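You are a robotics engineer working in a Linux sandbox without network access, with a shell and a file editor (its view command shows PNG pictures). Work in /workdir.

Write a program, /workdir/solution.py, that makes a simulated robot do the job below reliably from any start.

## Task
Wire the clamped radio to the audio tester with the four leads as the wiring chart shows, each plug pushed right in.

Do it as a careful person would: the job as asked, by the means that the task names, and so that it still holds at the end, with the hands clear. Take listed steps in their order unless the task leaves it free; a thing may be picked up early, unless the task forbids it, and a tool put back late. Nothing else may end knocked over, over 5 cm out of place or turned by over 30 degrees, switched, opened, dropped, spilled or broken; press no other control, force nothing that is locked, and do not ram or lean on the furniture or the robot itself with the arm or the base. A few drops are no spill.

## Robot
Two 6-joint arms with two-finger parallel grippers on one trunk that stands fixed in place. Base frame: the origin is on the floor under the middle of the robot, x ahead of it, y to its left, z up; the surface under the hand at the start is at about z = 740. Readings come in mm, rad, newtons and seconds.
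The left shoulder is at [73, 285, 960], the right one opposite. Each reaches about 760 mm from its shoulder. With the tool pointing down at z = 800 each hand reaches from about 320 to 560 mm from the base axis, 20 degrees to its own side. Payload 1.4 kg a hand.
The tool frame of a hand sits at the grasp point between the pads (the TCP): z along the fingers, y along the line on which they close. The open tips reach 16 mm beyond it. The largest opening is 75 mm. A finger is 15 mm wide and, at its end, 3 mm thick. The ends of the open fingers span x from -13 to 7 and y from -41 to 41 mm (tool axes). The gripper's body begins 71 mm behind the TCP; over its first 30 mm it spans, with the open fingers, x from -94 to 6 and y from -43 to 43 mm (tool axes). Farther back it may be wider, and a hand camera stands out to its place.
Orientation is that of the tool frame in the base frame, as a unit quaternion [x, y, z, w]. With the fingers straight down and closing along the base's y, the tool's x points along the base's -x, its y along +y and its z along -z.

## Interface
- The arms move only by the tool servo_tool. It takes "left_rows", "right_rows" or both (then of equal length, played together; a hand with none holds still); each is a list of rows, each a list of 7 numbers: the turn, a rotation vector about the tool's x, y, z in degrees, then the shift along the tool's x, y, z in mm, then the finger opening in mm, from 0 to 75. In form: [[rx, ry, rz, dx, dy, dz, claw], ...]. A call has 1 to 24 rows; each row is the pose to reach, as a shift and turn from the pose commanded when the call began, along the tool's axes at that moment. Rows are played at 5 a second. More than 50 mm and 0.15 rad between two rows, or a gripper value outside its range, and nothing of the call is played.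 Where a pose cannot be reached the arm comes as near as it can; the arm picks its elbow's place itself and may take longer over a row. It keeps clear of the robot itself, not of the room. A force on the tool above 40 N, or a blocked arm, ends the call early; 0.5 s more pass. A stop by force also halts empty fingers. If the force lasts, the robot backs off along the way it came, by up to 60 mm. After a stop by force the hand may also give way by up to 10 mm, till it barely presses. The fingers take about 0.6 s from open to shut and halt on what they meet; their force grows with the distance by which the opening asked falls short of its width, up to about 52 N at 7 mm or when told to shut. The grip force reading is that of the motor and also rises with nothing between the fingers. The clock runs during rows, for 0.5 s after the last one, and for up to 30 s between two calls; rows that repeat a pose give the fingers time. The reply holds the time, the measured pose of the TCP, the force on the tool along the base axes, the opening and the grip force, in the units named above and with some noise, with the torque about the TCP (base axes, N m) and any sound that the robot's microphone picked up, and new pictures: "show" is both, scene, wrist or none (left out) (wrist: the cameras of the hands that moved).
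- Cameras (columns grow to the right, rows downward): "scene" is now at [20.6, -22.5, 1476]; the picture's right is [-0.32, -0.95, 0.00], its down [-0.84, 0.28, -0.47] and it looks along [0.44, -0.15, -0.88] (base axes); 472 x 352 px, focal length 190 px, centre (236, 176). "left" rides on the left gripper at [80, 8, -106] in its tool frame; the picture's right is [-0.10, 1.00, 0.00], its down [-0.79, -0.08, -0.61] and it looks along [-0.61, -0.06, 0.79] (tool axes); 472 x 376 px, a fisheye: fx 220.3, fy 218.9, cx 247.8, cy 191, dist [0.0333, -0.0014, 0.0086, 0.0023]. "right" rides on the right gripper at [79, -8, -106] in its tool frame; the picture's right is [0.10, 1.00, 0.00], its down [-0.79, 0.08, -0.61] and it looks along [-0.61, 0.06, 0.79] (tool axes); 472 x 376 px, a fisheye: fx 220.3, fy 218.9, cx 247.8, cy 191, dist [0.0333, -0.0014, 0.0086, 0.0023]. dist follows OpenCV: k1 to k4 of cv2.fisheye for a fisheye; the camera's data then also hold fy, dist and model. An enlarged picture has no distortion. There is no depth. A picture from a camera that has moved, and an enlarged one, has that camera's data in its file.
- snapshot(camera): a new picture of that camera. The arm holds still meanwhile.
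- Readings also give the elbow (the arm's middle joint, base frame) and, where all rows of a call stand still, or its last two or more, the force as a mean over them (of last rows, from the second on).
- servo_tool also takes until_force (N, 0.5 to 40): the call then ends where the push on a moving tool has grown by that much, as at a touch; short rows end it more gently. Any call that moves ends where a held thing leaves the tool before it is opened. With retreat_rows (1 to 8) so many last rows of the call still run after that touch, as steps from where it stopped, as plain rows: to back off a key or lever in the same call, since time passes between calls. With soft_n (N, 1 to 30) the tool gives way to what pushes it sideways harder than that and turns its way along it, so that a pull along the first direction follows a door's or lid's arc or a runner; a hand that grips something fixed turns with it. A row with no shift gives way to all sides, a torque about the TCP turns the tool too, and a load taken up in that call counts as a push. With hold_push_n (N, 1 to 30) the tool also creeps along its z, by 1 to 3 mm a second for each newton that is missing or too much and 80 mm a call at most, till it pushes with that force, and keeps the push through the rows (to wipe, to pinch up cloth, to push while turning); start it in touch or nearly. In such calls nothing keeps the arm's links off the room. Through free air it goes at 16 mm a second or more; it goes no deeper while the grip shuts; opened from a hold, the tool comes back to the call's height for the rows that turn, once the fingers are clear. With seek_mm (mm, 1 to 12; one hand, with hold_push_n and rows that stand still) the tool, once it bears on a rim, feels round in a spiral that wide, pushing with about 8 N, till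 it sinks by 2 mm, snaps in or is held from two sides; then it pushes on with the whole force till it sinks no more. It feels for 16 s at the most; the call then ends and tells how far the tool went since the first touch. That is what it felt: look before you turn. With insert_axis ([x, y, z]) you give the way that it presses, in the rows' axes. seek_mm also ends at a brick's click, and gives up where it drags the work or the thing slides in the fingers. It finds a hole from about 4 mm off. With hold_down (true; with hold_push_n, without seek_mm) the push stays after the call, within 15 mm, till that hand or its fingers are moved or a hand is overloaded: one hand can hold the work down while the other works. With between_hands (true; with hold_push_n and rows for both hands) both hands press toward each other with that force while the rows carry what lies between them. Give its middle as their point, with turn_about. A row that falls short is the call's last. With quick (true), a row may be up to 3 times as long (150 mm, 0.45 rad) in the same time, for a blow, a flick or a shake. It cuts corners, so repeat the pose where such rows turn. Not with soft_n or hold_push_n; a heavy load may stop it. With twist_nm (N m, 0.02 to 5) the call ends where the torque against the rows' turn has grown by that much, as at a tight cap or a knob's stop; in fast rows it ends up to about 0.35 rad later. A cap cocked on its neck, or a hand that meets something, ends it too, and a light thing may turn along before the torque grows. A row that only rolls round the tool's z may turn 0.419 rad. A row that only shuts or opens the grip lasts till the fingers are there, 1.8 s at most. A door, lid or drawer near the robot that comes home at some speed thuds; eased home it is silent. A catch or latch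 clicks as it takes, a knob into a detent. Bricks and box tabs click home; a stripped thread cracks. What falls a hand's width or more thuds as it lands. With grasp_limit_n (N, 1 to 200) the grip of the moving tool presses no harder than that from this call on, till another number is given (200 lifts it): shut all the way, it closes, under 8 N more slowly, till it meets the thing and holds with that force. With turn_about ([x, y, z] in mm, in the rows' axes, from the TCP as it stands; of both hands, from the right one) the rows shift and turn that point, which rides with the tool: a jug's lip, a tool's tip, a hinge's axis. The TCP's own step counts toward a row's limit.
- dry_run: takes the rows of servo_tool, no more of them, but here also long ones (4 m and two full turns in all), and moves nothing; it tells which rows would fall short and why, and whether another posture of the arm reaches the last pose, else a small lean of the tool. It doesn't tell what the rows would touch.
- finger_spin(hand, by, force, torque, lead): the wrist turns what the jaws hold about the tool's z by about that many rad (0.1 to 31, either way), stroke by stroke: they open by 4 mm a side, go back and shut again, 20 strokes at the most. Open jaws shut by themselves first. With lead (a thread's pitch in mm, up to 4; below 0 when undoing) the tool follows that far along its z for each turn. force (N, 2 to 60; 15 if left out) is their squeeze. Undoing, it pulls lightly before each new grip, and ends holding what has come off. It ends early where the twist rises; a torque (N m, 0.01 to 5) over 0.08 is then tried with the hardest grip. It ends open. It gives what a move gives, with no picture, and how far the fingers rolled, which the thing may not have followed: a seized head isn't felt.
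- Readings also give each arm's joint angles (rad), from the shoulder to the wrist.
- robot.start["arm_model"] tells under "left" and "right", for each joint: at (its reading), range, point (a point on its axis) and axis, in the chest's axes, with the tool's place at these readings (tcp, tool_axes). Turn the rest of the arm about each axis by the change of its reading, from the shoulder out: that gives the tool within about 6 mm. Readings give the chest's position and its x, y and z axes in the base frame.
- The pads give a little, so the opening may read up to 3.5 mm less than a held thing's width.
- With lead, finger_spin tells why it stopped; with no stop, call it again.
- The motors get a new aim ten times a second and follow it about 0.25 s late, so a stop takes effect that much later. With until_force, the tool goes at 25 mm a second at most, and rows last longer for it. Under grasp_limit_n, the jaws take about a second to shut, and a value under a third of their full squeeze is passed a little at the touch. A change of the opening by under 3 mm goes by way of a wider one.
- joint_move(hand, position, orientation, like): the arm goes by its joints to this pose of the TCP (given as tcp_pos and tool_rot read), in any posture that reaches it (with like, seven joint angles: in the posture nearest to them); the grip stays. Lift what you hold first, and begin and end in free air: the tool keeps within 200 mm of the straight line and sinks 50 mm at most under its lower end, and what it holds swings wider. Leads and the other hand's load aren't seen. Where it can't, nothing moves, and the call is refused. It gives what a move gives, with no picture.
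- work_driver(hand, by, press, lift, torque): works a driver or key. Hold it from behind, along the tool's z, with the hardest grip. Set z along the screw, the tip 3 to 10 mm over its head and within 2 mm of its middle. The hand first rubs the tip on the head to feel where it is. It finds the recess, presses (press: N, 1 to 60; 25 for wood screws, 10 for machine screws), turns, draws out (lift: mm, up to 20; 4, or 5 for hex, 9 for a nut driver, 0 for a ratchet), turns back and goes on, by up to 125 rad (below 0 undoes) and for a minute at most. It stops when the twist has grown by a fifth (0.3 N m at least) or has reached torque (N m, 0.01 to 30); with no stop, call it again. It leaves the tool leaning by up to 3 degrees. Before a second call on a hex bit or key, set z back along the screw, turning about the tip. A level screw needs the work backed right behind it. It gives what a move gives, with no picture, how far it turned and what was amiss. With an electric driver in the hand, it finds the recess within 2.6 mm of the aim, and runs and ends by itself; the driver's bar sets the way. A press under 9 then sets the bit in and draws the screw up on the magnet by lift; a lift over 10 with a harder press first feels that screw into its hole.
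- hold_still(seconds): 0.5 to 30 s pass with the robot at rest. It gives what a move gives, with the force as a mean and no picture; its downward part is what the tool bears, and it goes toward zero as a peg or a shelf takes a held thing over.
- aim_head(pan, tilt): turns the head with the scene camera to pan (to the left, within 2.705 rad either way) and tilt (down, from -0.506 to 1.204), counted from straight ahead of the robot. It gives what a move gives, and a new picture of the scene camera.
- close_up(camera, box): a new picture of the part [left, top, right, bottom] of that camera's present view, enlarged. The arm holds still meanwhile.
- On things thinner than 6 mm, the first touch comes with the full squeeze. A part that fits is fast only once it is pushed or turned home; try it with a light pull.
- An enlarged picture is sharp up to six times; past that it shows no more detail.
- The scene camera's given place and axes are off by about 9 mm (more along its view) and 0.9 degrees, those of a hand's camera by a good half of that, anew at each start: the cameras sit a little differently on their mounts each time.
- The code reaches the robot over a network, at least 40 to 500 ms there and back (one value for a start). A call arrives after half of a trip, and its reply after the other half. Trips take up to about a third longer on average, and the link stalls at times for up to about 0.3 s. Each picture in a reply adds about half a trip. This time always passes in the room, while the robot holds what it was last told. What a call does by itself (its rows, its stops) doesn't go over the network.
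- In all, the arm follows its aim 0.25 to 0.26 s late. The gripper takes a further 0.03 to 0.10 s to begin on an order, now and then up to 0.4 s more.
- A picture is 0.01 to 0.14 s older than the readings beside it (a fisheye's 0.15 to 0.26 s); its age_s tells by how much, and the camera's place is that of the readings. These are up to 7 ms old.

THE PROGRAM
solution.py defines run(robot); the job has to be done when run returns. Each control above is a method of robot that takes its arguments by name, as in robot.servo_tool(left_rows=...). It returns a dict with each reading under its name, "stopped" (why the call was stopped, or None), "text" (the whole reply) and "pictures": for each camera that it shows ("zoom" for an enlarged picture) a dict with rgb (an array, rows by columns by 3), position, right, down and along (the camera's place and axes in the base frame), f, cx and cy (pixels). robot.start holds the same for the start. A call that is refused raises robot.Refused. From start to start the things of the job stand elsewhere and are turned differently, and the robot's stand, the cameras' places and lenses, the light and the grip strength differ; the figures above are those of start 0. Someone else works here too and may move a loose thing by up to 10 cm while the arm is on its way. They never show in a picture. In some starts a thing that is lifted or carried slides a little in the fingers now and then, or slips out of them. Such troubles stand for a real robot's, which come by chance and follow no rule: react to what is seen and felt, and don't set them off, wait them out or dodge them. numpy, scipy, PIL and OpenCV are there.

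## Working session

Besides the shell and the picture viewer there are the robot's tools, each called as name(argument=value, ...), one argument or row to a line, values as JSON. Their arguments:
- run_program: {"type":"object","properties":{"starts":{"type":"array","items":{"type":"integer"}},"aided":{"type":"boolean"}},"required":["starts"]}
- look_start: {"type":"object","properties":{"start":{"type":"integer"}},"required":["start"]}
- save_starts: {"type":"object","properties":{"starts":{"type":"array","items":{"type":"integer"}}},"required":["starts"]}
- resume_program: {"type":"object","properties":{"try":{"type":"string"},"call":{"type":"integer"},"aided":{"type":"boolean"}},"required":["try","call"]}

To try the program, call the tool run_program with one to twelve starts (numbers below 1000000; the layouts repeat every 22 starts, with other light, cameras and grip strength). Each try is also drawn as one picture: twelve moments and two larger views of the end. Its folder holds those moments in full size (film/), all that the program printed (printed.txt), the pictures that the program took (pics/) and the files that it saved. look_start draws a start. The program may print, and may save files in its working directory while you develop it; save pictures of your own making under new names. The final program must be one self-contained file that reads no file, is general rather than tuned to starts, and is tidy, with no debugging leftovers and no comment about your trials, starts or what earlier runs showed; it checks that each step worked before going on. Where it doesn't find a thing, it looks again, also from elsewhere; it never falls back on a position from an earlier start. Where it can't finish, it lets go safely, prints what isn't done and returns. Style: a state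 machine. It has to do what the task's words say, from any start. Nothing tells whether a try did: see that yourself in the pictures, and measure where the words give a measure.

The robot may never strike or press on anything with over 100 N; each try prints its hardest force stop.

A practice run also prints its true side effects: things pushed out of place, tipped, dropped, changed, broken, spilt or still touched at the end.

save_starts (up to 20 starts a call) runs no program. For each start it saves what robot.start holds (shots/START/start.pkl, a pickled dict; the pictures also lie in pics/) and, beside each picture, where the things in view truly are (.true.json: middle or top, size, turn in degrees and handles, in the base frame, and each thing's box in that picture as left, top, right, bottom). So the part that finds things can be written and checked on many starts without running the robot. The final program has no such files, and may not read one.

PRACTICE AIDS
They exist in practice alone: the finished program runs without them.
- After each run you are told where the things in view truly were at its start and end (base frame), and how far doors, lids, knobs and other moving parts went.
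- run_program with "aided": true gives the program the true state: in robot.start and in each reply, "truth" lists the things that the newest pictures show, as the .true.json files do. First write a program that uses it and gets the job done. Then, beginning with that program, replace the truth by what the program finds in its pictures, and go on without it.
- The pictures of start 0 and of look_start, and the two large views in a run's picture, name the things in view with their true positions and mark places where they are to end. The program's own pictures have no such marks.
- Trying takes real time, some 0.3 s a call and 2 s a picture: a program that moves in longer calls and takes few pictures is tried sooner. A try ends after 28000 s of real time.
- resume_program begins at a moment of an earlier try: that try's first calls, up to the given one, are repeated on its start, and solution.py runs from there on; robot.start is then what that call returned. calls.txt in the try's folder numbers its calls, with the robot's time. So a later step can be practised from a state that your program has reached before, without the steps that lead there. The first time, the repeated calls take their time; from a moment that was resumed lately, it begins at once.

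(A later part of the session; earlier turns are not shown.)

View /workdir/tmp/a.png

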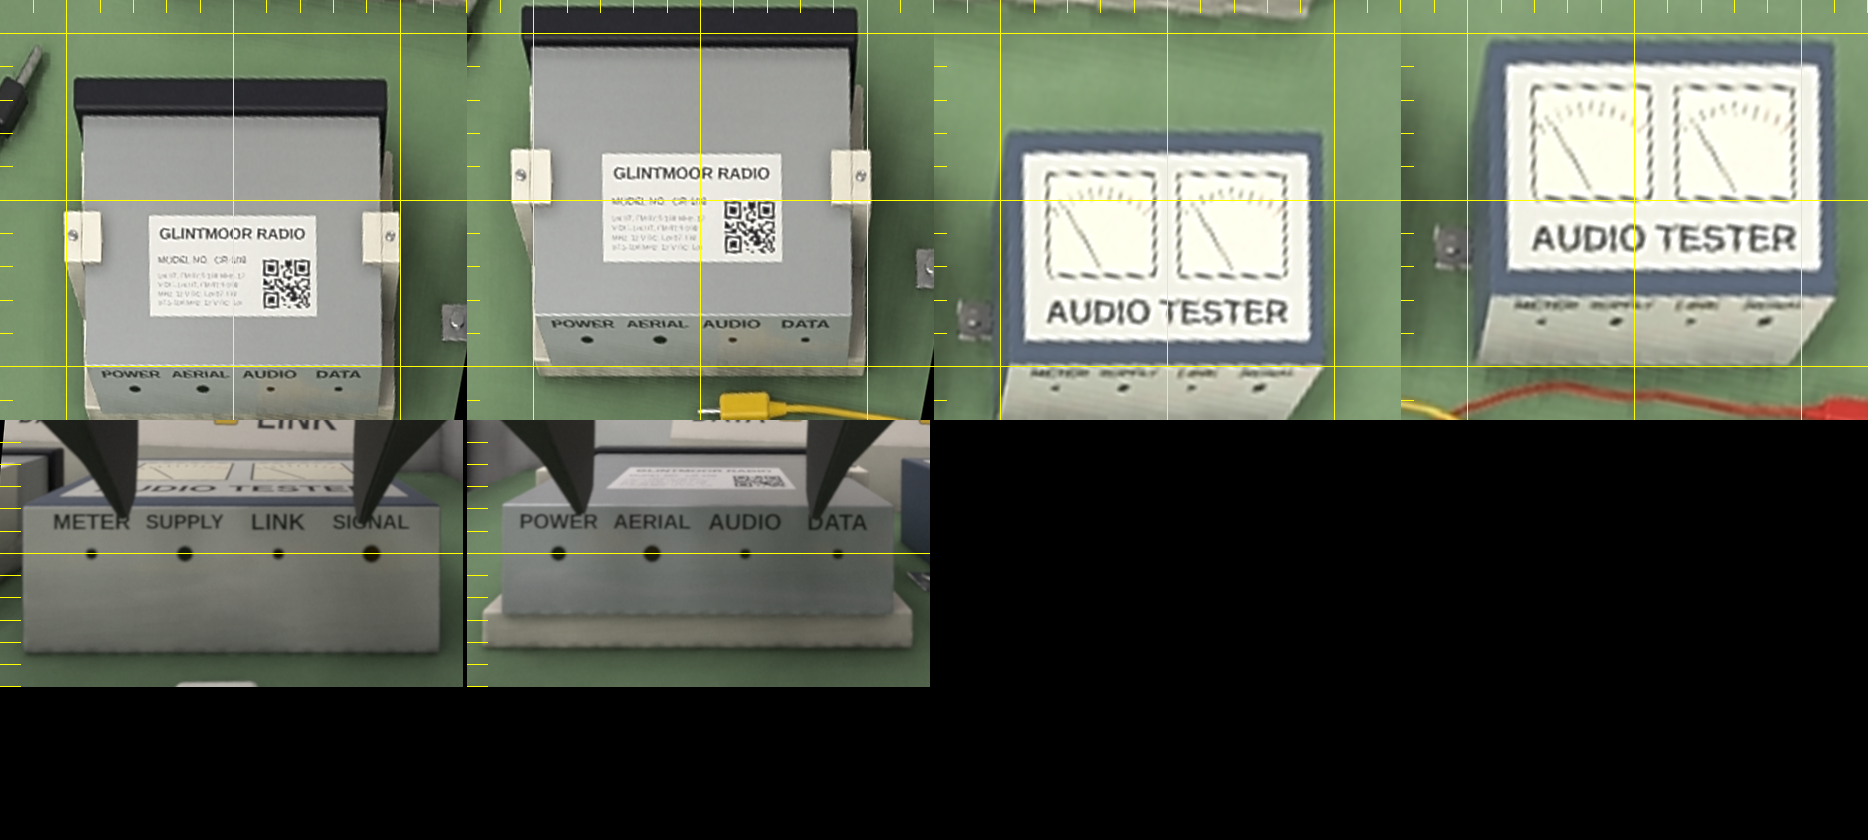

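```bash
cd /workdir; ls; ls dev dev/parts runs; cat dev/build.sh; cat dev/parts/00_head.py dev/parts/10_geometry.py
```

```text
dev
pics
runs
shots
solution.py
start0
tmp
dev:
__pycache__
base.py
build.sh
parts
sol.py
sv.py
top.py
vis.py

dev/parts:
00_head.py
10_geometry.py
20_view.py
30_scene.py

runs:
002_start1
004_start12
005_start20
006_start12
007_start0
007_start1
007_start10
007_start2
007_start3
007_start4
007_start5
007_start6
007_start7
007_start8
007_start9
008_start11
008_start12
008_start13
008_start14
008_start15
008_start16
008_start17
008_start18
008_start19
008_start20
008_start21
009_start12
010_start12
011_start1
011_start8
011_start9
#!/bin/bash
cd /workdir; python3 - "$@" <<'PY'
import glob,sys
src='\n'.join(open(f).read().rstrip('\n')+'\n\n' for f in sorted(glob.glob('dev/parts/*.py'))).rstrip('\n')+'\n'
open('dev/sol.py','w').write(src)
for f in sys.argv[1:]: src+='\n\n'+open(f).read()
open('solution.py','w').write(src)
PY
"""Wire the clamped radio to the audio tester as the wiring chart shows.

Lengths are in mm and angles in rad. A pose is a 4 x 4 matrix in the base frame. A plug's frame sits in the
middle of its body with x along the pin; a panel's frame sits in the middle of its row of sockets with x into
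the unit.
"""
from itertools import combinations, product

import cv2
import numpy as np
from numpy.linalg import inv
from scipy.optimize import linear_sum_assignment
from scipy.spatial.transform import Rotation

BENCH_Z = 740.0
MAT_RGB = (112.0, 150.0, 112.0)
COLOURS = ("red", "yellow", "white", "black")

PLUG_HALF = np.array([15.0, 7.5, 7.5])
PLUG_ROUNDING = 2.5
PLUG_Z = BENCH_Z + PLUG_HALF[2]
SLEEVE = 10.0
PIN_LENGTH = {"red": 10.0, "yellow": 14.0, "white": 14.0, "black": 30.0}
PIN_RADIUS = {"red": 2.75, "yellow": 1.75, "white": 1.75, "black": 3.15}

SOCKETS = np.array([[0.0, y, 0.0] for y in (63, 21, -21, -63)])
SOCKET_Z = BENCH_Z + 44.0
LABEL_Z = 14.3
FACE = {"radio": (88.4, -27.5, 21.7), "tester": (93.8, -44.6, 21.7)}        # half width, foot, top
HOUSING = {"radio": ((-4, -101, -45), (175, 101, 27)), "tester": ((0, -95, -45), (141, 95, 23))}

# ---------------------------------------------------------------- geometry

def unit(v):
    v = np.asarray(v, float)
    return v / (np.linalg.norm(v, axis=-1, keepdims=True) + 1e-12)


def turn(vector):
    return Rotation.from_rotvec(vector).as_matrix()


def turn_of(matrix):
    return Rotation.from_matrix(matrix).as_rotvec()


def pose(position=(0, 0, 0), rotation=None):
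    T = np.eye(4)
    T[:3, 3] = position
    if rotation is not None:
        T[:3, :3] = rotation
    return T


def level_pose(position, yaw):
    return pose(position, turn([0, 0, yaw]))


def heading(T):
    return float(np.arctan2(T[1, 0], T[0, 0]))


def wrap(angle):
    return (angle + np.pi) % (2 * np.pi) - np.pi


def place(T, points):
    return np.asarray(points, float) @ T[:3, :3].T + T[:3, 3]


def nudged(T, step):
    """T shifted by step[:3] and turned by step[3:], in its own axes."""
    return T @ pose(step[:3], turn(step[3:6]))


def shifted(T, offset):
    return pose(offset) @ T


def apart(A, B):
    """Distance and angle between two poses."""
    return np.linalg.norm(A[:3, 3] - B[:3, 3]), np.linalg.norm(turn_of(A[:3, :3].T @ B[:3, :3]))


def corners(xs, ys, zs):
    return np.array(list(product(xs, ys, zs)), float)


def straight(A, B, stride=40.0):
    """Poses along the straight way from A to B, without A."""
    spin, way = turn_of(B[:3, :3] @ A[:3, :3].T), B[:3, 3] - A[:3, 3]
    n = int(max(1, np.ceil(np.linalg.norm(way) / stride), np.ceil(np.linalg.norm(spin) / 0.11)))
    return [pose(A[:3, 3] + way * k / n, turn(spin * k / n) @ A[:3, :3]) for k in range(1, n + 1)]


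def box_gap(points, low, high):
    """Signed distance of points from an axis-parallel box."""
    d = np.maximum(np.asarray(low) - points, points - np.asarray(high))
    return np.linalg.norm(np.maximum(d, 0), axis=-1) + np.minimum(d.max(-1), 0)
```

```bash
cd /workdir; cat dev/parts/20_view.py dev/parts/30_scene.py
```

```text
# ---------------------------------------------------------------- pictures

class View:
    """A picture with its camera; `offset` corrects the camera's given place."""

    def __init__(self, picture, offset=(0, 0, 0)):
        self.rgb = np.ascontiguousarray(picture["rgb"])
        self.origin = np.asarray(picture["position"], float) + offset
        self.axes = np.array([picture["right"], picture["down"], picture["along"]], float)
        self.focal = np.array([picture["f"], picture.get("fy", picture["f"])], float)
        self.centre = np.array([picture["cx"], picture["cy"]], float) - 0.5
        self.dist = picture["dist"] if picture.get("model") == "fisheye" else None
        self.size = np.array(self.rgb.shape[1::-1])
        self.image = cv2.GaussianBlur(self.rgb.astype(np.float32), (0, 0), 0.7)

    def _stretch(self, angle):
        return 1 + sum(k * angle ** (2 * n + 2) for n, k in enumerate(self.dist))

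    def project(self, points):
        c = (np.asarray(points, float) - self.origin) @ self.axes.T
        if self.dist is None:
            return self.centre + self.focal * c[..., :2] / np.maximum(c[..., 2:], 1e-3)
        r = np.linalg.norm(c[..., :2], axis=-1, keepdims=True) + 1e-9
        angle = np.arctan2(r, c[..., 2:])
        return self.centre + self.focal * c[..., :2] / r * angle * self._stretch(angle)

    def ray(self, pixels):
        xy = (np.asarray(pixels, float) - self.centre) / self.focal
        z = np.ones_like(xy[..., :1])
        if self.dist is not None:
            r = angle = np.linalg.norm(xy, axis=-1, keepdims=True) + 1e-9
            for _ in range(8):
                angle = r / self._stretch(angle)
            xy, z = xy / r * np.sin(angle), np.cos(angle)
        return unit(np.concatenate([xy, z], -1) @ self.axes)

    def on_level(self, pixels, z):
        ray = self.ray(pixels)
        return self.origin + ray * (z - self.origin[2]) / ray[..., 2:]

    def sees(self, points, border=0):
        pixels = self.project(points)
        return ((pixels >= border) & (pixels <= self.size - 1 - border)).all(-1)

    def colours(self, points):
        """The picture's colours at a grid of points in space."""
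        return pick(self.rgb, self.project(points), cv2.INTER_CUBIC)


def pick(image, pixels, how=cv2.INTER_LINEAR):
    grid = np.asarray(pixels, np.float32).reshape(-1, pixels.shape[-2], 2)
    values = cv2.remap(image, grid[..., 0], grid[..., 1], how, borderMode=cv2.BORDER_REPLICATE)
    return values.reshape(pixels.shape[:-1] + image.shape[2:])


def ramp(value, low, high):
    return np.clip((value - low) / (high - low), 0, 1)


def disc(radius):
    return cv2.getStructuringElement(cv2.MORPH_ELLIPSE, (2 * int(radius) + 1,) * 2)


def greenish(rgb):
    r, g, b = np.moveaxis(rgb.astype(np.float32), -1, 0)
    return (g > 1.1 * r) & (g > 1.1 * b) & (g > 40)


def mat_colour(rgb):
    green = greenish(rgb)
    return np.median(rgb[green], 0) if green.sum() > 200 else np.array(MAT_RGB)


def colour_maps(rgb, mat):
    """How much each pixel looks like each lead, and like the mat, whose colour sets the white balance."""
    log = np.log((rgb.astype(np.float32) + 4) / (mat + 4).astype(np.float32))
    light = log[..., 1]
    red = log[..., 0] - light + np.log(MAT_RGB[0] / MAT_RGB[1])
    blue = log[..., 2] - light + np.log(MAT_RGB[2] / MAT_RGB[1])
    grey = ramp(red, -0.2, -0.1) * ramp(red, 0.35, 0.2) * ramp(blue, -0.3, -0.15) * ramp(blue, 0.45, 0.3)
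    return {"red": ramp(red, 0.25, 0.6) * ramp(blue, -0.6, -0.35),
            "yellow": ramp(blue, -0.45, -0.8) * ramp(red, -0.15, 0) * ramp(red, 0.75, 0.5),
            "white": grey * ramp(light, -0.35, 0.0),
            "black": ramp(light, -0.5, -0.9) * ramp(red, -0.34, -0.2) * ramp(red, 0.4, 0.2) * ramp(blue, -0.6, -0.35),
            "mat": ramp(red, -0.1, -0.2) * ramp(blue, -0.1, -0.2)}


def ink(rgb, width):
    """How much darker than their surroundings marks up to `width` pixels wide are."""
    grey = cv2.GaussianBlur(rgb.astype(np.float32).mean(2), (0, 0), 0.8)
    paper = cv2.morphologyEx(grey, cv2.MORPH_CLOSE, np.ones((width, width), np.uint8))
    return 1 - (grey + 4) / (cv2.blur(paper, (5, 5)) + 4)


def edge_points(view, points, outward, reach):
    """The strongest colour step across a model's outline, within `reach` pixels of each of its points.

    Gives the steps' pixels, the outline's normals in the picture, and the steps' heights."""
    pixels = view.project(points)
    along = unit(view.project(points + np.cross(outward, unit(points - view.origin))) - pixels)
    normal = along[:, ::-1] * [1, -1]
    steps = np.arange(-reach - 1.5, reach + 1.6, 0.5)
    line = pixels[:, None] + steps[:, None] * normal[:, None]
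    profile = sum(pick(view.image, line + side * along[:, None]) for side in (-2, 0, 2)) / 3
    rise, steps = np.linalg.norm(profile[:, 4:] - profile[:, :-4], axis=2), steps[2:-2]
    best = np.argmax((rise * np.exp(-0.5 * (steps / reach) ** 2))[:, 1:-1], 1) + 1
    before, top, after = (rise[np.arange(len(best)), best + k] for k in (-1, 0, 1))
    found = steps[best] + 0.5 * np.clip(0.5 * (before - after) / np.minimum(before - 2 * top + after, -1e-6), -1, 1)
    return pixels + found[:, None] * normal, normal, top * view.sees(points, 3)


def settle(T, misfit, prior=None, spread=None):
    """The pose near T with the least misfit(pose), heeding outliers little; `spread` ties it to `prior`."""
    def tie(X):
        D = inv(prior) @ X
        return np.r_[D[:3, 3], turn_of(D[:3, :3])] / spread

    for _ in range(4):
        error = misfit(T)
        weight = 1 / np.sqrt(1 + error ** 2)
        probes = [nudged(T, step) for step in np.eye(6) * 1e-4]
        slope = np.array([misfit(X) - error for X in probes]).T * weight[:, None] / 1e-4
        error = error * weight
        if prior is not None:
            slope = np.vstack([slope, np.array([tie(X) - tie(T) for X in probes]).T / 1e-4])
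            error = np.r_[error, tie(T)]
        T = nudged(T, -np.linalg.lstsq(slope, error, rcond=None)[0])
    return T

# ---------------------------------------------------------------- the bench, seen from the head

class Bench:
    """The mat's outline, and a grid over it for pictures as from straight above."""
    CELL = 1.5

    def __init__(self, front, back, right, left):
        self.front, self.back, self.right, self.left = front, back, right, left
        self.xs = np.arange(min(back, front + 600), front - 40, -self.CELL)
        self.ys = np.arange(left + 40, right - 40, -self.CELL)

    def grid(self, z):
        x, y = np.meshgrid(self.xs, self.ys, indexing="ij")
        return np.dstack([x, y, np.full_like(x, z)])

    def cells(self, points):
        points = np.asarray(points, float)
        return np.stack([self.ys[0] - points[..., 1], self.xs[0] - points[..., 0]], -1) / self.CELL

    def inside(self, points):
        """How far points lie within the mat's outline."""
        return -box_gap(np.asarray(points, float)[..., :2], (self.front, self.right), (self.back, self.left))


def find_bench(view):
    x, y = np.meshgrid(np.arange(100.0, 1100, 3), np.arange(-900.0, 700, 3), indexing="ij")
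    points = np.dstack([x, y, np.full_like(x, BENCH_Z)])
    green = greenish(view.colours(points)) & view.sees(points)
    rows, columns = np.nonzero(green.sum(1) > 60)[0], np.nonzero(green.sum(0) > 40)[0]
    if len(rows) < 100 or len(columns) < 150:
        return None
    return Bench(x[rows[0], 0], x[rows[-1], 0], y[0, columns[0]], y[0, columns[-1]])


def find_units(view, bench):
    """Rough panel poses: the two notches that the units cut into the free mat, the left one first."""
    points = bench.grid(BENCH_Z)
    other = ~greenish(view.colours(points)) & (bench.inside(points) > 25) & view.sees(points)
    other = cv2.morphologyEx(other.astype(np.uint8), cv2.MORPH_OPEN, np.ones((41, 61), np.uint8))
    reach = np.where(other.any(0), (other[::-1] > 0).argmax(0), len(other))
    count, labels = cv2.connectedComponents((reach < reach.min() + 25).astype(np.uint8)[None])
    spans = [np.nonzero(labels[0] == k)[0] for k in range(1, count)]
    return [pose([bench.xs[-1] + bench.CELL * np.median(reach[span]), bench.ys[span].mean(), SOCKET_Z])
            for span in spans if 150 < len(span) * bench.CELL < 260]


def face_grid(panel, cell, half_width, low, high):
    y, z = np.meshgrid(np.arange(half_width, -half_width - 1e-6, -cell), np.arange(high, low - 1e-6, -cell))
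    return place(panel, np.dstack([0 * y, y, z]))


def find_holes(view, panel):
    """Pixels of four evenly spaced holes in a row near the supposed panel, from left to right, or None."""
    cell = 0.4
    points = face_grid(panel, cell, 130, -60, 60)
    dark = ink(view.colours(points), int(13 / cell))
    count, labels, boxes, _ = cv2.connectedComponentsWithStats((dark > 0.35).astype(np.uint8))
    spots = []
    for k in range(1, count):
        width, height, area = boxes[k, 2] * cell, boxes[k, 3] * cell, boxes[k, 4] * cell ** 2
        if 3 < width < 11 and 2.5 < height < 11 and 0.6 < width / height < 1.6 and area > 0.62 * width * height:
            spot = cv2.dilate((labels == k).astype(np.uint8), disc(2))
            rim = cv2.dilate(spot, disc(4)) > spot
            if (dark[rim] > 0.3).mean() < 0.02:
                spots.append(np.average(points[spot > 0], 0, np.clip(dark[spot > 0] - 0.15, 0, 0.3)))
    spots = sorted(spots, key=lambda spot: -spot @ panel[:3, 1])[:24]
    rows = [np.array(row) for row in combinations(spots, 4)]
    rows = [row for row in rows if 33 < np.linalg.norm(row[3] - row[0]) / 3 < 54 and abs(row[3, 2] - row[0, 2]) < 30]
    uneven = [np.abs(np.diff(row, 2, axis=0)).max() for row in rows]
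    return view.project(rows[int(np.argmin(uneven))]) if rows and min(uneven) < 4 else None


def top_view(views, bench):
    """The bench as from straight above, pieced together from several pictures."""
    points = bench.grid(PLUG_Z)
    rgb, best = np.zeros(points.shape, np.uint8), np.zeros(points.shape[:2])
    for view in views:
        pixels = view.project(points)
        worth = np.clip(np.minimum(pixels, view.size - 1 - pixels).min(-1), 0, 30) * view.focal[0]
        better = worth > best
        tile = view.colours(points)
        tile = np.clip(tile * np.array(MAT_RGB) / mat_colour(tile[worth > 0]), 0, 255)
        rgb[better], best[better] = tile[better], worth[better]
    return rgb, best > 0


def plug_stencil(colour, yaw, cell):
    """Weights that favour a body with its cable behind it, and nothing of the same colour around it."""
    reach = int(42 / cell)
    y, x = np.meshgrid(*[np.arange(reach, -reach - 1, -1) * cell] * 2)
    ahead, aside = x * np.cos(yaw) + y * np.sin(yaw), np.abs(y * np.cos(yaw) - x * np.sin(yaw))
    body = (np.abs(ahead) < 15) & (aside < 7)
    tail = (ahead < -17) & (ahead > -34) & (aside < 2.5)
    beside = (ahead < 26) & (ahead > -30) & (aside < 17) & ((aside > 11) | (ahead > 20) & (aside > 4)
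                                                            | (ahead < -20) & (aside > 6.5))
    beyond = (ahead > 18) & (ahead < 38) & (aside < 3) & ((colour != "white") | (ahead > 30))
    parts = ((body, 0.85), (tail, 0.15), (beside, -0.6), (beyond, -0.1))
    return sum(part * weight / part.sum() for part, weight in parts).astype(np.float32)


class Layout:
    """What lies where on the bench at one moment: each lead's pixels and plugs."""

    def __init__(self, views, bench, panels):
        self.bench = bench
        self.rgb, seen = top_view(views, bench)
        hidden = np.zeros(seen.shape, np.uint8)
        for name, panel in panels.items():
            low, high = HOUSING[name]
            outline = views[0].on_level(views[0].project(place(panel, corners(*zip(low, high)))), PLUG_Z)
            cv2.fillConvexPoly(hidden, cv2.convexHull(np.round(bench.cells(outline)).astype(np.int32)), 1)
        self.seen = seen & (hidden == 0) & (bench.inside(bench.grid(PLUG_Z)) > -8)
        maps = colour_maps(self.rgb, np.array(MAT_RGB))
        wide = cv2.dilate(cv2.erode((maps["mat"] < 0.5).astype(np.uint8) * self.seen, disc(16)), disc(18)) > 0
        self.seen &= ~wide
        self.maps = {colour: (maps[colour] * self.seen).astype(np.float32) for colour in COLOURS}
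        self.plugs = {colour: self._plugs(colour) for colour in COLOURS}

    def _plugs(self, colour):
        """Up to four likely plugs of one colour as (score, pose), the likeliest first."""
        yaws = np.radians(np.arange(0, 360, 6))
        scores = np.array([cv2.filter2D(self.maps[colour], -1, plug_stencil(colour, yaw, self.bench.CELL),
                                        borderType=cv2.BORDER_CONSTANT) for yaw in yaws])
        best, found = scores.max(0), []
        while len(found) < 4 and best.max() > 0.4:
            row, column = np.unravel_index(best.argmax(), best.shape)
            found.append((float(best.max()), level_pose([self.bench.xs[row], self.bench.ys[column], PLUG_Z],
                                                        wrap(yaws[scores[:, row, column].argmax()]))))
            cv2.circle(best, (int(column), int(row)), 9, 0, -1)
        return found
```

```bash
cd /workdir; cat dev/base.py; cat dev/sv.py; cat tmp/t.py
```

```text
import numpy as np, cv2, pickle, os, time
from scipy.spatial.transform import Rotation as Rot
np.set_printoptions(precision=3, suppress=True, linewidth=200)
def unit(v):
    v=np.asarray(v,float); return v/np.linalg.norm(v)
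def rotv(v): return Rot.from_rotvec(v).as_matrix()
def logr(R): return Rot.from_matrix(R).as_rotvec()
def frame(R,p):
    T=np.eye(4); T[:3,:3]=R; T[:3,3]=p; return T
def tool_rot(yaw,lean=0.,roll=0.):
    """pin along yaw, fingers leaning toward the pin by lean, rolled about the pin"""
    D=np.diag([-1.,1.,-1.])
    return rotv([0,0,yaw])@rotv([roll,0,0])@rotv([0,-lean,0])@D
class Kin:
    def __init__(s,start,side):
        m=start['arm_model'][side]; k=[0,1,3,4,5,6]
        s.at=np.array(m['at'])[k]; s.range=np.array(m['range'])[k]
        o=np.array(start['chest position'])
        s.pt=np.array(m['point'])[k]+o; s.ax=np.array([unit(a) for a in np.array(m['axis'])[k]])
        U,_,V=np.linalg.svd(np.array(m['tool_axes']).T)
        s.M=frame(U@V,np.array(m['tcp'])+o)
    def fk(s,q,jac=False):
        Rs=Rot.from_rotvec(s.ax*(np.asarray(q)-s.at)[:,None]).as_matrix()
        R=np.eye(3); t=np.zeros(3); P=[];A=[]
        for i in range(6):
            P.append(R@s.pt[i]+t); A.append(R@s.ax[i])
            t=t+R@(s.pt[i]-Rs[i]@s.pt[i]); R=R@Rs[i]
        T=frame(R,t)@s.M
        if not jac: return T
        P=np.array(P);A=np.array(A)
        return T,np.vstack([np.cross(A,T[:3,3]-P).T,A.T]),P
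    def ik(s,T,q0=None):
        q=np.array(s.at if q0 is None else q0,float)
        W=np.array([1,1,1,200,200,200.])
        for it in range(60):
            F,J,_=s.fk(q,True)
            e=np.r_[T[:3,3]-F[:3,3],logr(T[:3,:3]@F[:3,:3].T)]*W
            if np.linalg.norm(e)<0.01: break
            J=J*W[:,None]
            d=np.linalg.solve(J.T@J+np.eye(6)*4,J.T@e)
            d*=min(1,0.4/np.abs(d).max())
            q=np.clip(q+d,s.range[:,0],s.range[:,1])
        return q,np.linalg.norm(e)
def meas(r,side): return frame(Rot.from_quat(r[side+'_tool_rot']).as_matrix(),r[side+'_tcp_pos'])
def joints(r,side): return np.array(r[side+'_joint angles'])[[0,1,3,4,5,6]]
def row(C,T,g):
    D=np.linalg.inv(C)@T
    return [float(x) for x in np.r_[np.degrees(logr(D[:3,:3])),D[:3,3],g]]
def line(A,B,mm=40,rad=0.12):
    w=logr(B[:3,:3]@A[:3,:3].T); d=B[:3,3]-A[:3,3]
    n=int(max(1,np.ceil(np.linalg.norm(d)/mm),np.ceil(np.linalg.norm(w)/rad)))
    return [frame(rotv(w*k/n)@A[:3,:3],A[:3,3]+d*k/n) for k in range(1,n+1)]
def proj(p,P):
    d=np.asarray(P,float)-p['position']
    x,y,z=d@p['right'],d@p['down'],d@p['along']
    if p.get('model')=='fisheye':
        r=np.hypot(x,y)+1e-12; th=np.arctan2(r,z); k=p['dist']; t2=th*th
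        s=th*(1+t2*(k[0]+t2*(k[1]+t2*(k[2]+t2*k[3]))))/r
    else: s=1/z
    return np.stack([p['cx']+p['f']*x*s,p['cy']+p.get('fy',p['f'])*y*s],-1)
def ray(p,uv):
    uv=np.asarray(uv,float)
    x=(uv[...,0]-p['cx'])/p['f']; y=(uv[...,1]-p['cy'])/p.get('fy',p['f']); z=np.ones_like(x)
    if p.get('model')=='fisheye':
        rd=np.hypot(x,y)+1e-12; th=rd.copy(); k=p['dist']
        for _ in range(8):
            t2=th*th; th=rd/(1+t2*(k[0]+t2*(k[1]+t2*(k[2]+t2*k[3]))))
        x,y,z=x/rd*np.sin(th),y/rd*np.sin(th),np.cos(th)
    d=x[...,None]*p['right']+y[...,None]*p['down']+z[...,None]*p['along']
    return d/np.linalg.norm(d,axis=-1,keepdims=True)
def hit(p,uv,o,n=(0,0,1.)):
    d=ray(p,uv); n=np.asarray(n,float)
    return p['position']+d*(((np.asarray(o,float)-p['position'])@n)/(d@n))[...,None]
def warp(p,o,a,b,w,h):
    I,J=np.meshgrid(np.arange(w),np.arange(h))
    uv=proj(p,np.asarray(o,float)+I[...,None]*np.asarray(a,float)+J[...,None]*np.asarray(b,float)).astype(np.float32)
    return cv2.remap(np.ascontiguousarray(p['rgb']),uv[...,0],uv[...,1],cv2.INTER_CUBIC)
def zoom(robot,cam,p,pts):
    uv=proj(p,pts); H,W=p['rgb'].shape[:2]
    lo=np.maximum(uv.min(0),0); hi=np.minimum(uv.max(0),[W,H])
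    r=robot.close_up(camera=cam,box=[int(lo[0]),int(lo[1]),int(np.ceil(hi[0])),int(np.ceil(hi[1]))])
    z=r['pictures']['zoom']; z['truth']=r.get('truth'); return z
def box(x,y,z): return np.array([[a,b,c] for a in x for b in y for c in z],float)
class Arm:
    def __init__(s,robot,side):
        s.robot=robot; s.side=side; s.K=Kin(robot.start,side); s.r=robot.start; s.C=meas(s.r,side); s.g=float(np.clip(s.r[side+'_finger_gap'],0,75))
    @property
    def M(s): return meas(s.r,s.side)
    @property
    def q(s): return joints(s.r,s.side)
    def play(s,Ts,g=None,**kw):
        if g is not None: s.g=g
        for k in range(0,len(Ts),24):
            part=Ts[k:k+24]
            s.r=s.robot.servo_tool(**{s.side+'_rows':[row(s.C,X,s.g) for X in part]},**kw)
            s.C=part[-1].copy()
            if s.r['stopped'] or 'hold_push_n' in kw: s.C=s.M; break
        return s.r
    def go(s,T,g=None,mm=40,**kw): return s.play(line(s.C,T,mm),g,**kw)
    def goq(s,q1,g=None):
        q0,_=s.K.ik(s.C,s.q); n=int(np.abs(q1-q0).sum()/0.13)+2
        return s.play([s.K.fk(q0+(q1-q0)*k/n) for k in range(1,n+1)],g)
    def fine(s,T,n=2):
        for _ in range(n):
            M=s.M; N=frame(T[:3,:3]@M[:3,:3].T@s.C[:3,:3],s.C[:3,3]+0.8*(T[:3,3]-M[:3,3])); s.go(N)
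    def rep(s,tag):
        r=s.r; M=s.M
        print(f'{tag:8s} t',r['t'],'p',M[:3,3],'dp',(M-s.C)[:3,3].round(1),'dR',np.degrees(logr(M[:3,:3]@s.C[:3,:3].T)).round(1),'F',r[s.side+'_force'],'gap',r[s.side+'_finger_gap'],r[s.side+'_grasp_force'],r['stopped'])
    def snap(s):
        r=s.robot.snapshot(camera=s.side); p=r['pictures'][s.side]; p['truth']=r.get('truth'); p['M']=s.M; return p
def shift(T,d):
    T=T.copy(); T[:3,3]+=d; return T
PARK=np.array([-.5,-.5,2.2,1.2,1.57,0])
def plugs_true(truth,col):
    return [(np.array(t['centre']),np.radians(t['yaw']+90)) for t in truth if t['name']==col+' plug']
def grasp_pose(c,yaw,lean,roll=0.,fwd=4.,down=10.5):
    R=tool_rot(yaw,lean,roll); B=rotv([0,0,yaw])@rotv([roll,0,0])
    return frame(R,np.asarray(c,float)+B@[-fwd,0,down])
import sys; sys.path.insert(0,'/workdir/dev')
from base import *
import glob
def survey(s):
    return pickle.load(open(glob.glob(f'/workdir/runs/00[78]_start{s}/out.pkl')[0],'rb'))
def sheet(ims,n,name,bgr=False):
    h=max(i.shape[0] for i in ims); w=max(i.shape[1] for i in ims)
    rows=(len(ims)+n-1)//n
    out=np.zeros((rows*h,n*w,3),np.uint8)
    for k,i in enumerate(ims):
        if i.ndim==2: i=np.dstack([i]*3)
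        out[k//n*h:k//n*h+i.shape[0],k%n*w:k%n*w+i.shape[1]]=i
    cv2.imwrite('/workdir/tmp/'+name+'.png',out if bgr else out[:,:,::-1])
def last(name='out.pkl',run=None):
    d=run or sorted(glob.glob('/workdir/runs/*'))[-1]
    return pickle.load(open(d+'/'+name,'rb'))
import sys; sys.path.insert(0,'dev')
from sv import survey,sheet
from sol import *
import time
ims=[]
for s in range(22):
    o=survey(s); v=View(o['full']); b=find_bench(v); ov=View(o['over'])
    u=find_units(ov,b); panels={}
    for name,T in zip(('radio','tester'),u):
        z=View(o[name]); h=find_holes(z,T)
        P=z.on_level(h,SOCKET_Z); panels[name]=pose(P.mean(0))
    t=time.time(); L=Layout([ov]+[View(t) for t in o['tiles']],b,panels); t=time.time()-t
    msg=f"{s} {[int(x) for x in (b.front,b.back,b.right,b.left)]} {[(panels[n][:2,3]-T[:2,3]).round().tolist() for n,T in zip(panels,u)]} {t:.1f}s "
    im=L.rgb.copy(); im[~L.seen]//=3
    for c in COLOURS:
        tr=[(np.array(t['centre']),np.radians(t['yaw']+90)) for t in o['truth'] if t['name']==c+' plug']
        msg+=' |'+c[0]
        for sc,T in L.plugs[c]:
            k=min(tr,key=lambda t:np.linalg.norm(t[0]-T[:3,3]))
            msg+=f" {sc:.2f}/{np.linalg.norm(k[0]-T[:3,3]):.0f}/{np.degrees(wrap(k[1]-heading(T))):.0f}"
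            a,e=b.cells(place(T,[[0,0,0],[30,0,0]])).astype(int); cv2.arrowedLine(im,tuple(map(int,a)),tuple(map(int,e)),(255,0,255),1)
    print(msg); ims.append(im)
sheet([ims[i] for i in (4,10,11,12,14,17)],3,'a')
```

```bash
cd /workdir; ls runs/010_start12 runs/010_start12/pics; cat runs/010_start12/printed.txt | cut -c1-250; cat runs/010_start12/calls.txt | cut -c1-200
```

```text
runs/010_start12:
calls.txt
film
film.png
out.pkl
pics
printed.txt
solution.py

runs/010_start12/pics:
000_left.json
000_left.png
000_right.json
000_right.png
000_scene.json
000_scene.png
004_right.json
004_right.png
005_zoom.json
005_zoom.png
008_right.json
008_right.png
009_zoom.json
009_zoom.png
012_right.json
012_right.png
013_zoom.json
013_zoom.png
015_right.json
015_right.png
016_zoom.json
016_zoom.png
018_right.json
018_right.png
019_zoom.json
019_zoom.png
024_right.json
024_right.png
025_zoom.json
025_zoom.png
026_zoom.json
026_zoom.png
[ 0.122  0.556  1.648  0.997  1.05  -1.692] 6.959176065251102e-05
above    t 6.6 p [ 431.5 -212.   848.5] dp [-3.4 -3.1  1. ] dR [-0.5  0.1 -0.4] F [-0.5, 0.4, 0.5] gap 32.4 0.1 None
near     t 8.6 p [ 430.7 -210.5  774.9] dp [-4.8 -3.7  1.6] dR [-0.4 -0.1 -0.1] F [-1.8, 0.6, -0.1] gap 32.4 0.1 None
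touch    t 11.1 p [ 434.7 -209.3  754.2] dp [0. 0. 0.] dR [0. 0. 0.] F [-1.3, -0.3, 0.4] gap 32.4 0.1 stopped in row 8 (right hand): the force on the tool changed by as much as was asked; the commanded pose now lies on the row's line, as far along as
t: 11.1
left_tcp_pos: [311.4, 363.9, 982.2]
left_tool_rot: [0.0, 1.0, 0.003, -0.005]
left_force: [0.5, 0.4, -0.3]
left_wrist_torque: [0.02, -0.01, 0.0]
left_finger_gap: 75.0
left_grasp_force: 0.1
left_joint angles: [-0.208, 0.122, 0.0, 1.689, 1.339, 1.58, -0.208]
left_elbow: [111.1, 310.8, 1222.3]
r
grip     t 12.5 p [ 434.6 -209.   754.9] dp [-0.1  0.3  0.7] dR [-0.   0.1  0.1] F [-1.5, -0.6, 0.3] gap 14.1 57.5 None
lift     t 13.8 p [ 432.4 -209.8  798.2] dp [-2.3 -0.5 -6. ] dR [-0.1  0.8 -0. ] F [0.9, -0.7, -1.7] gap 14.1 57.5 None
turn     t 17.9 p [ 425.8 -135.8  813.9] dp [0.8 1.2 2.4] dR [0.7 0.1 0.3] F [-1.3, -1.1, 0.7] gap 14.1 58.0 None
pre      t 19.4 p [ 449.9 -135.3  784.4] dp [1.2 6.  3.1] dR [0.7 0.1 0.3] F [0.9, 0.6, 1.5] gap 14.1 58.2 None
1 5.4 s servo_tool
2 6.6 s servo_tool
3 6.7 s snapshot
4 6.8 s close_up
5 7.8 s servo_tool
6 8.6 s servo_tool
7 8.7 s snapshot
8 8.8 s close_up
9 11.1 s servo_tool
10 11.2 s snapshot
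11 11.3 s close_up
12 12.5 s servo_tool
13 12.6 s snapshot
14 12.8 s close_up
15 13.8 s servo_tool
16 13.9 s snapshot
17 14.0 s close_up
18 17.9 s servo_tool
19 18.6 s servo_tool
20 19.4 s servo_tool
21 19.5 s snapshot
22 19.6 s close_up
23 19.8 s close_up
```

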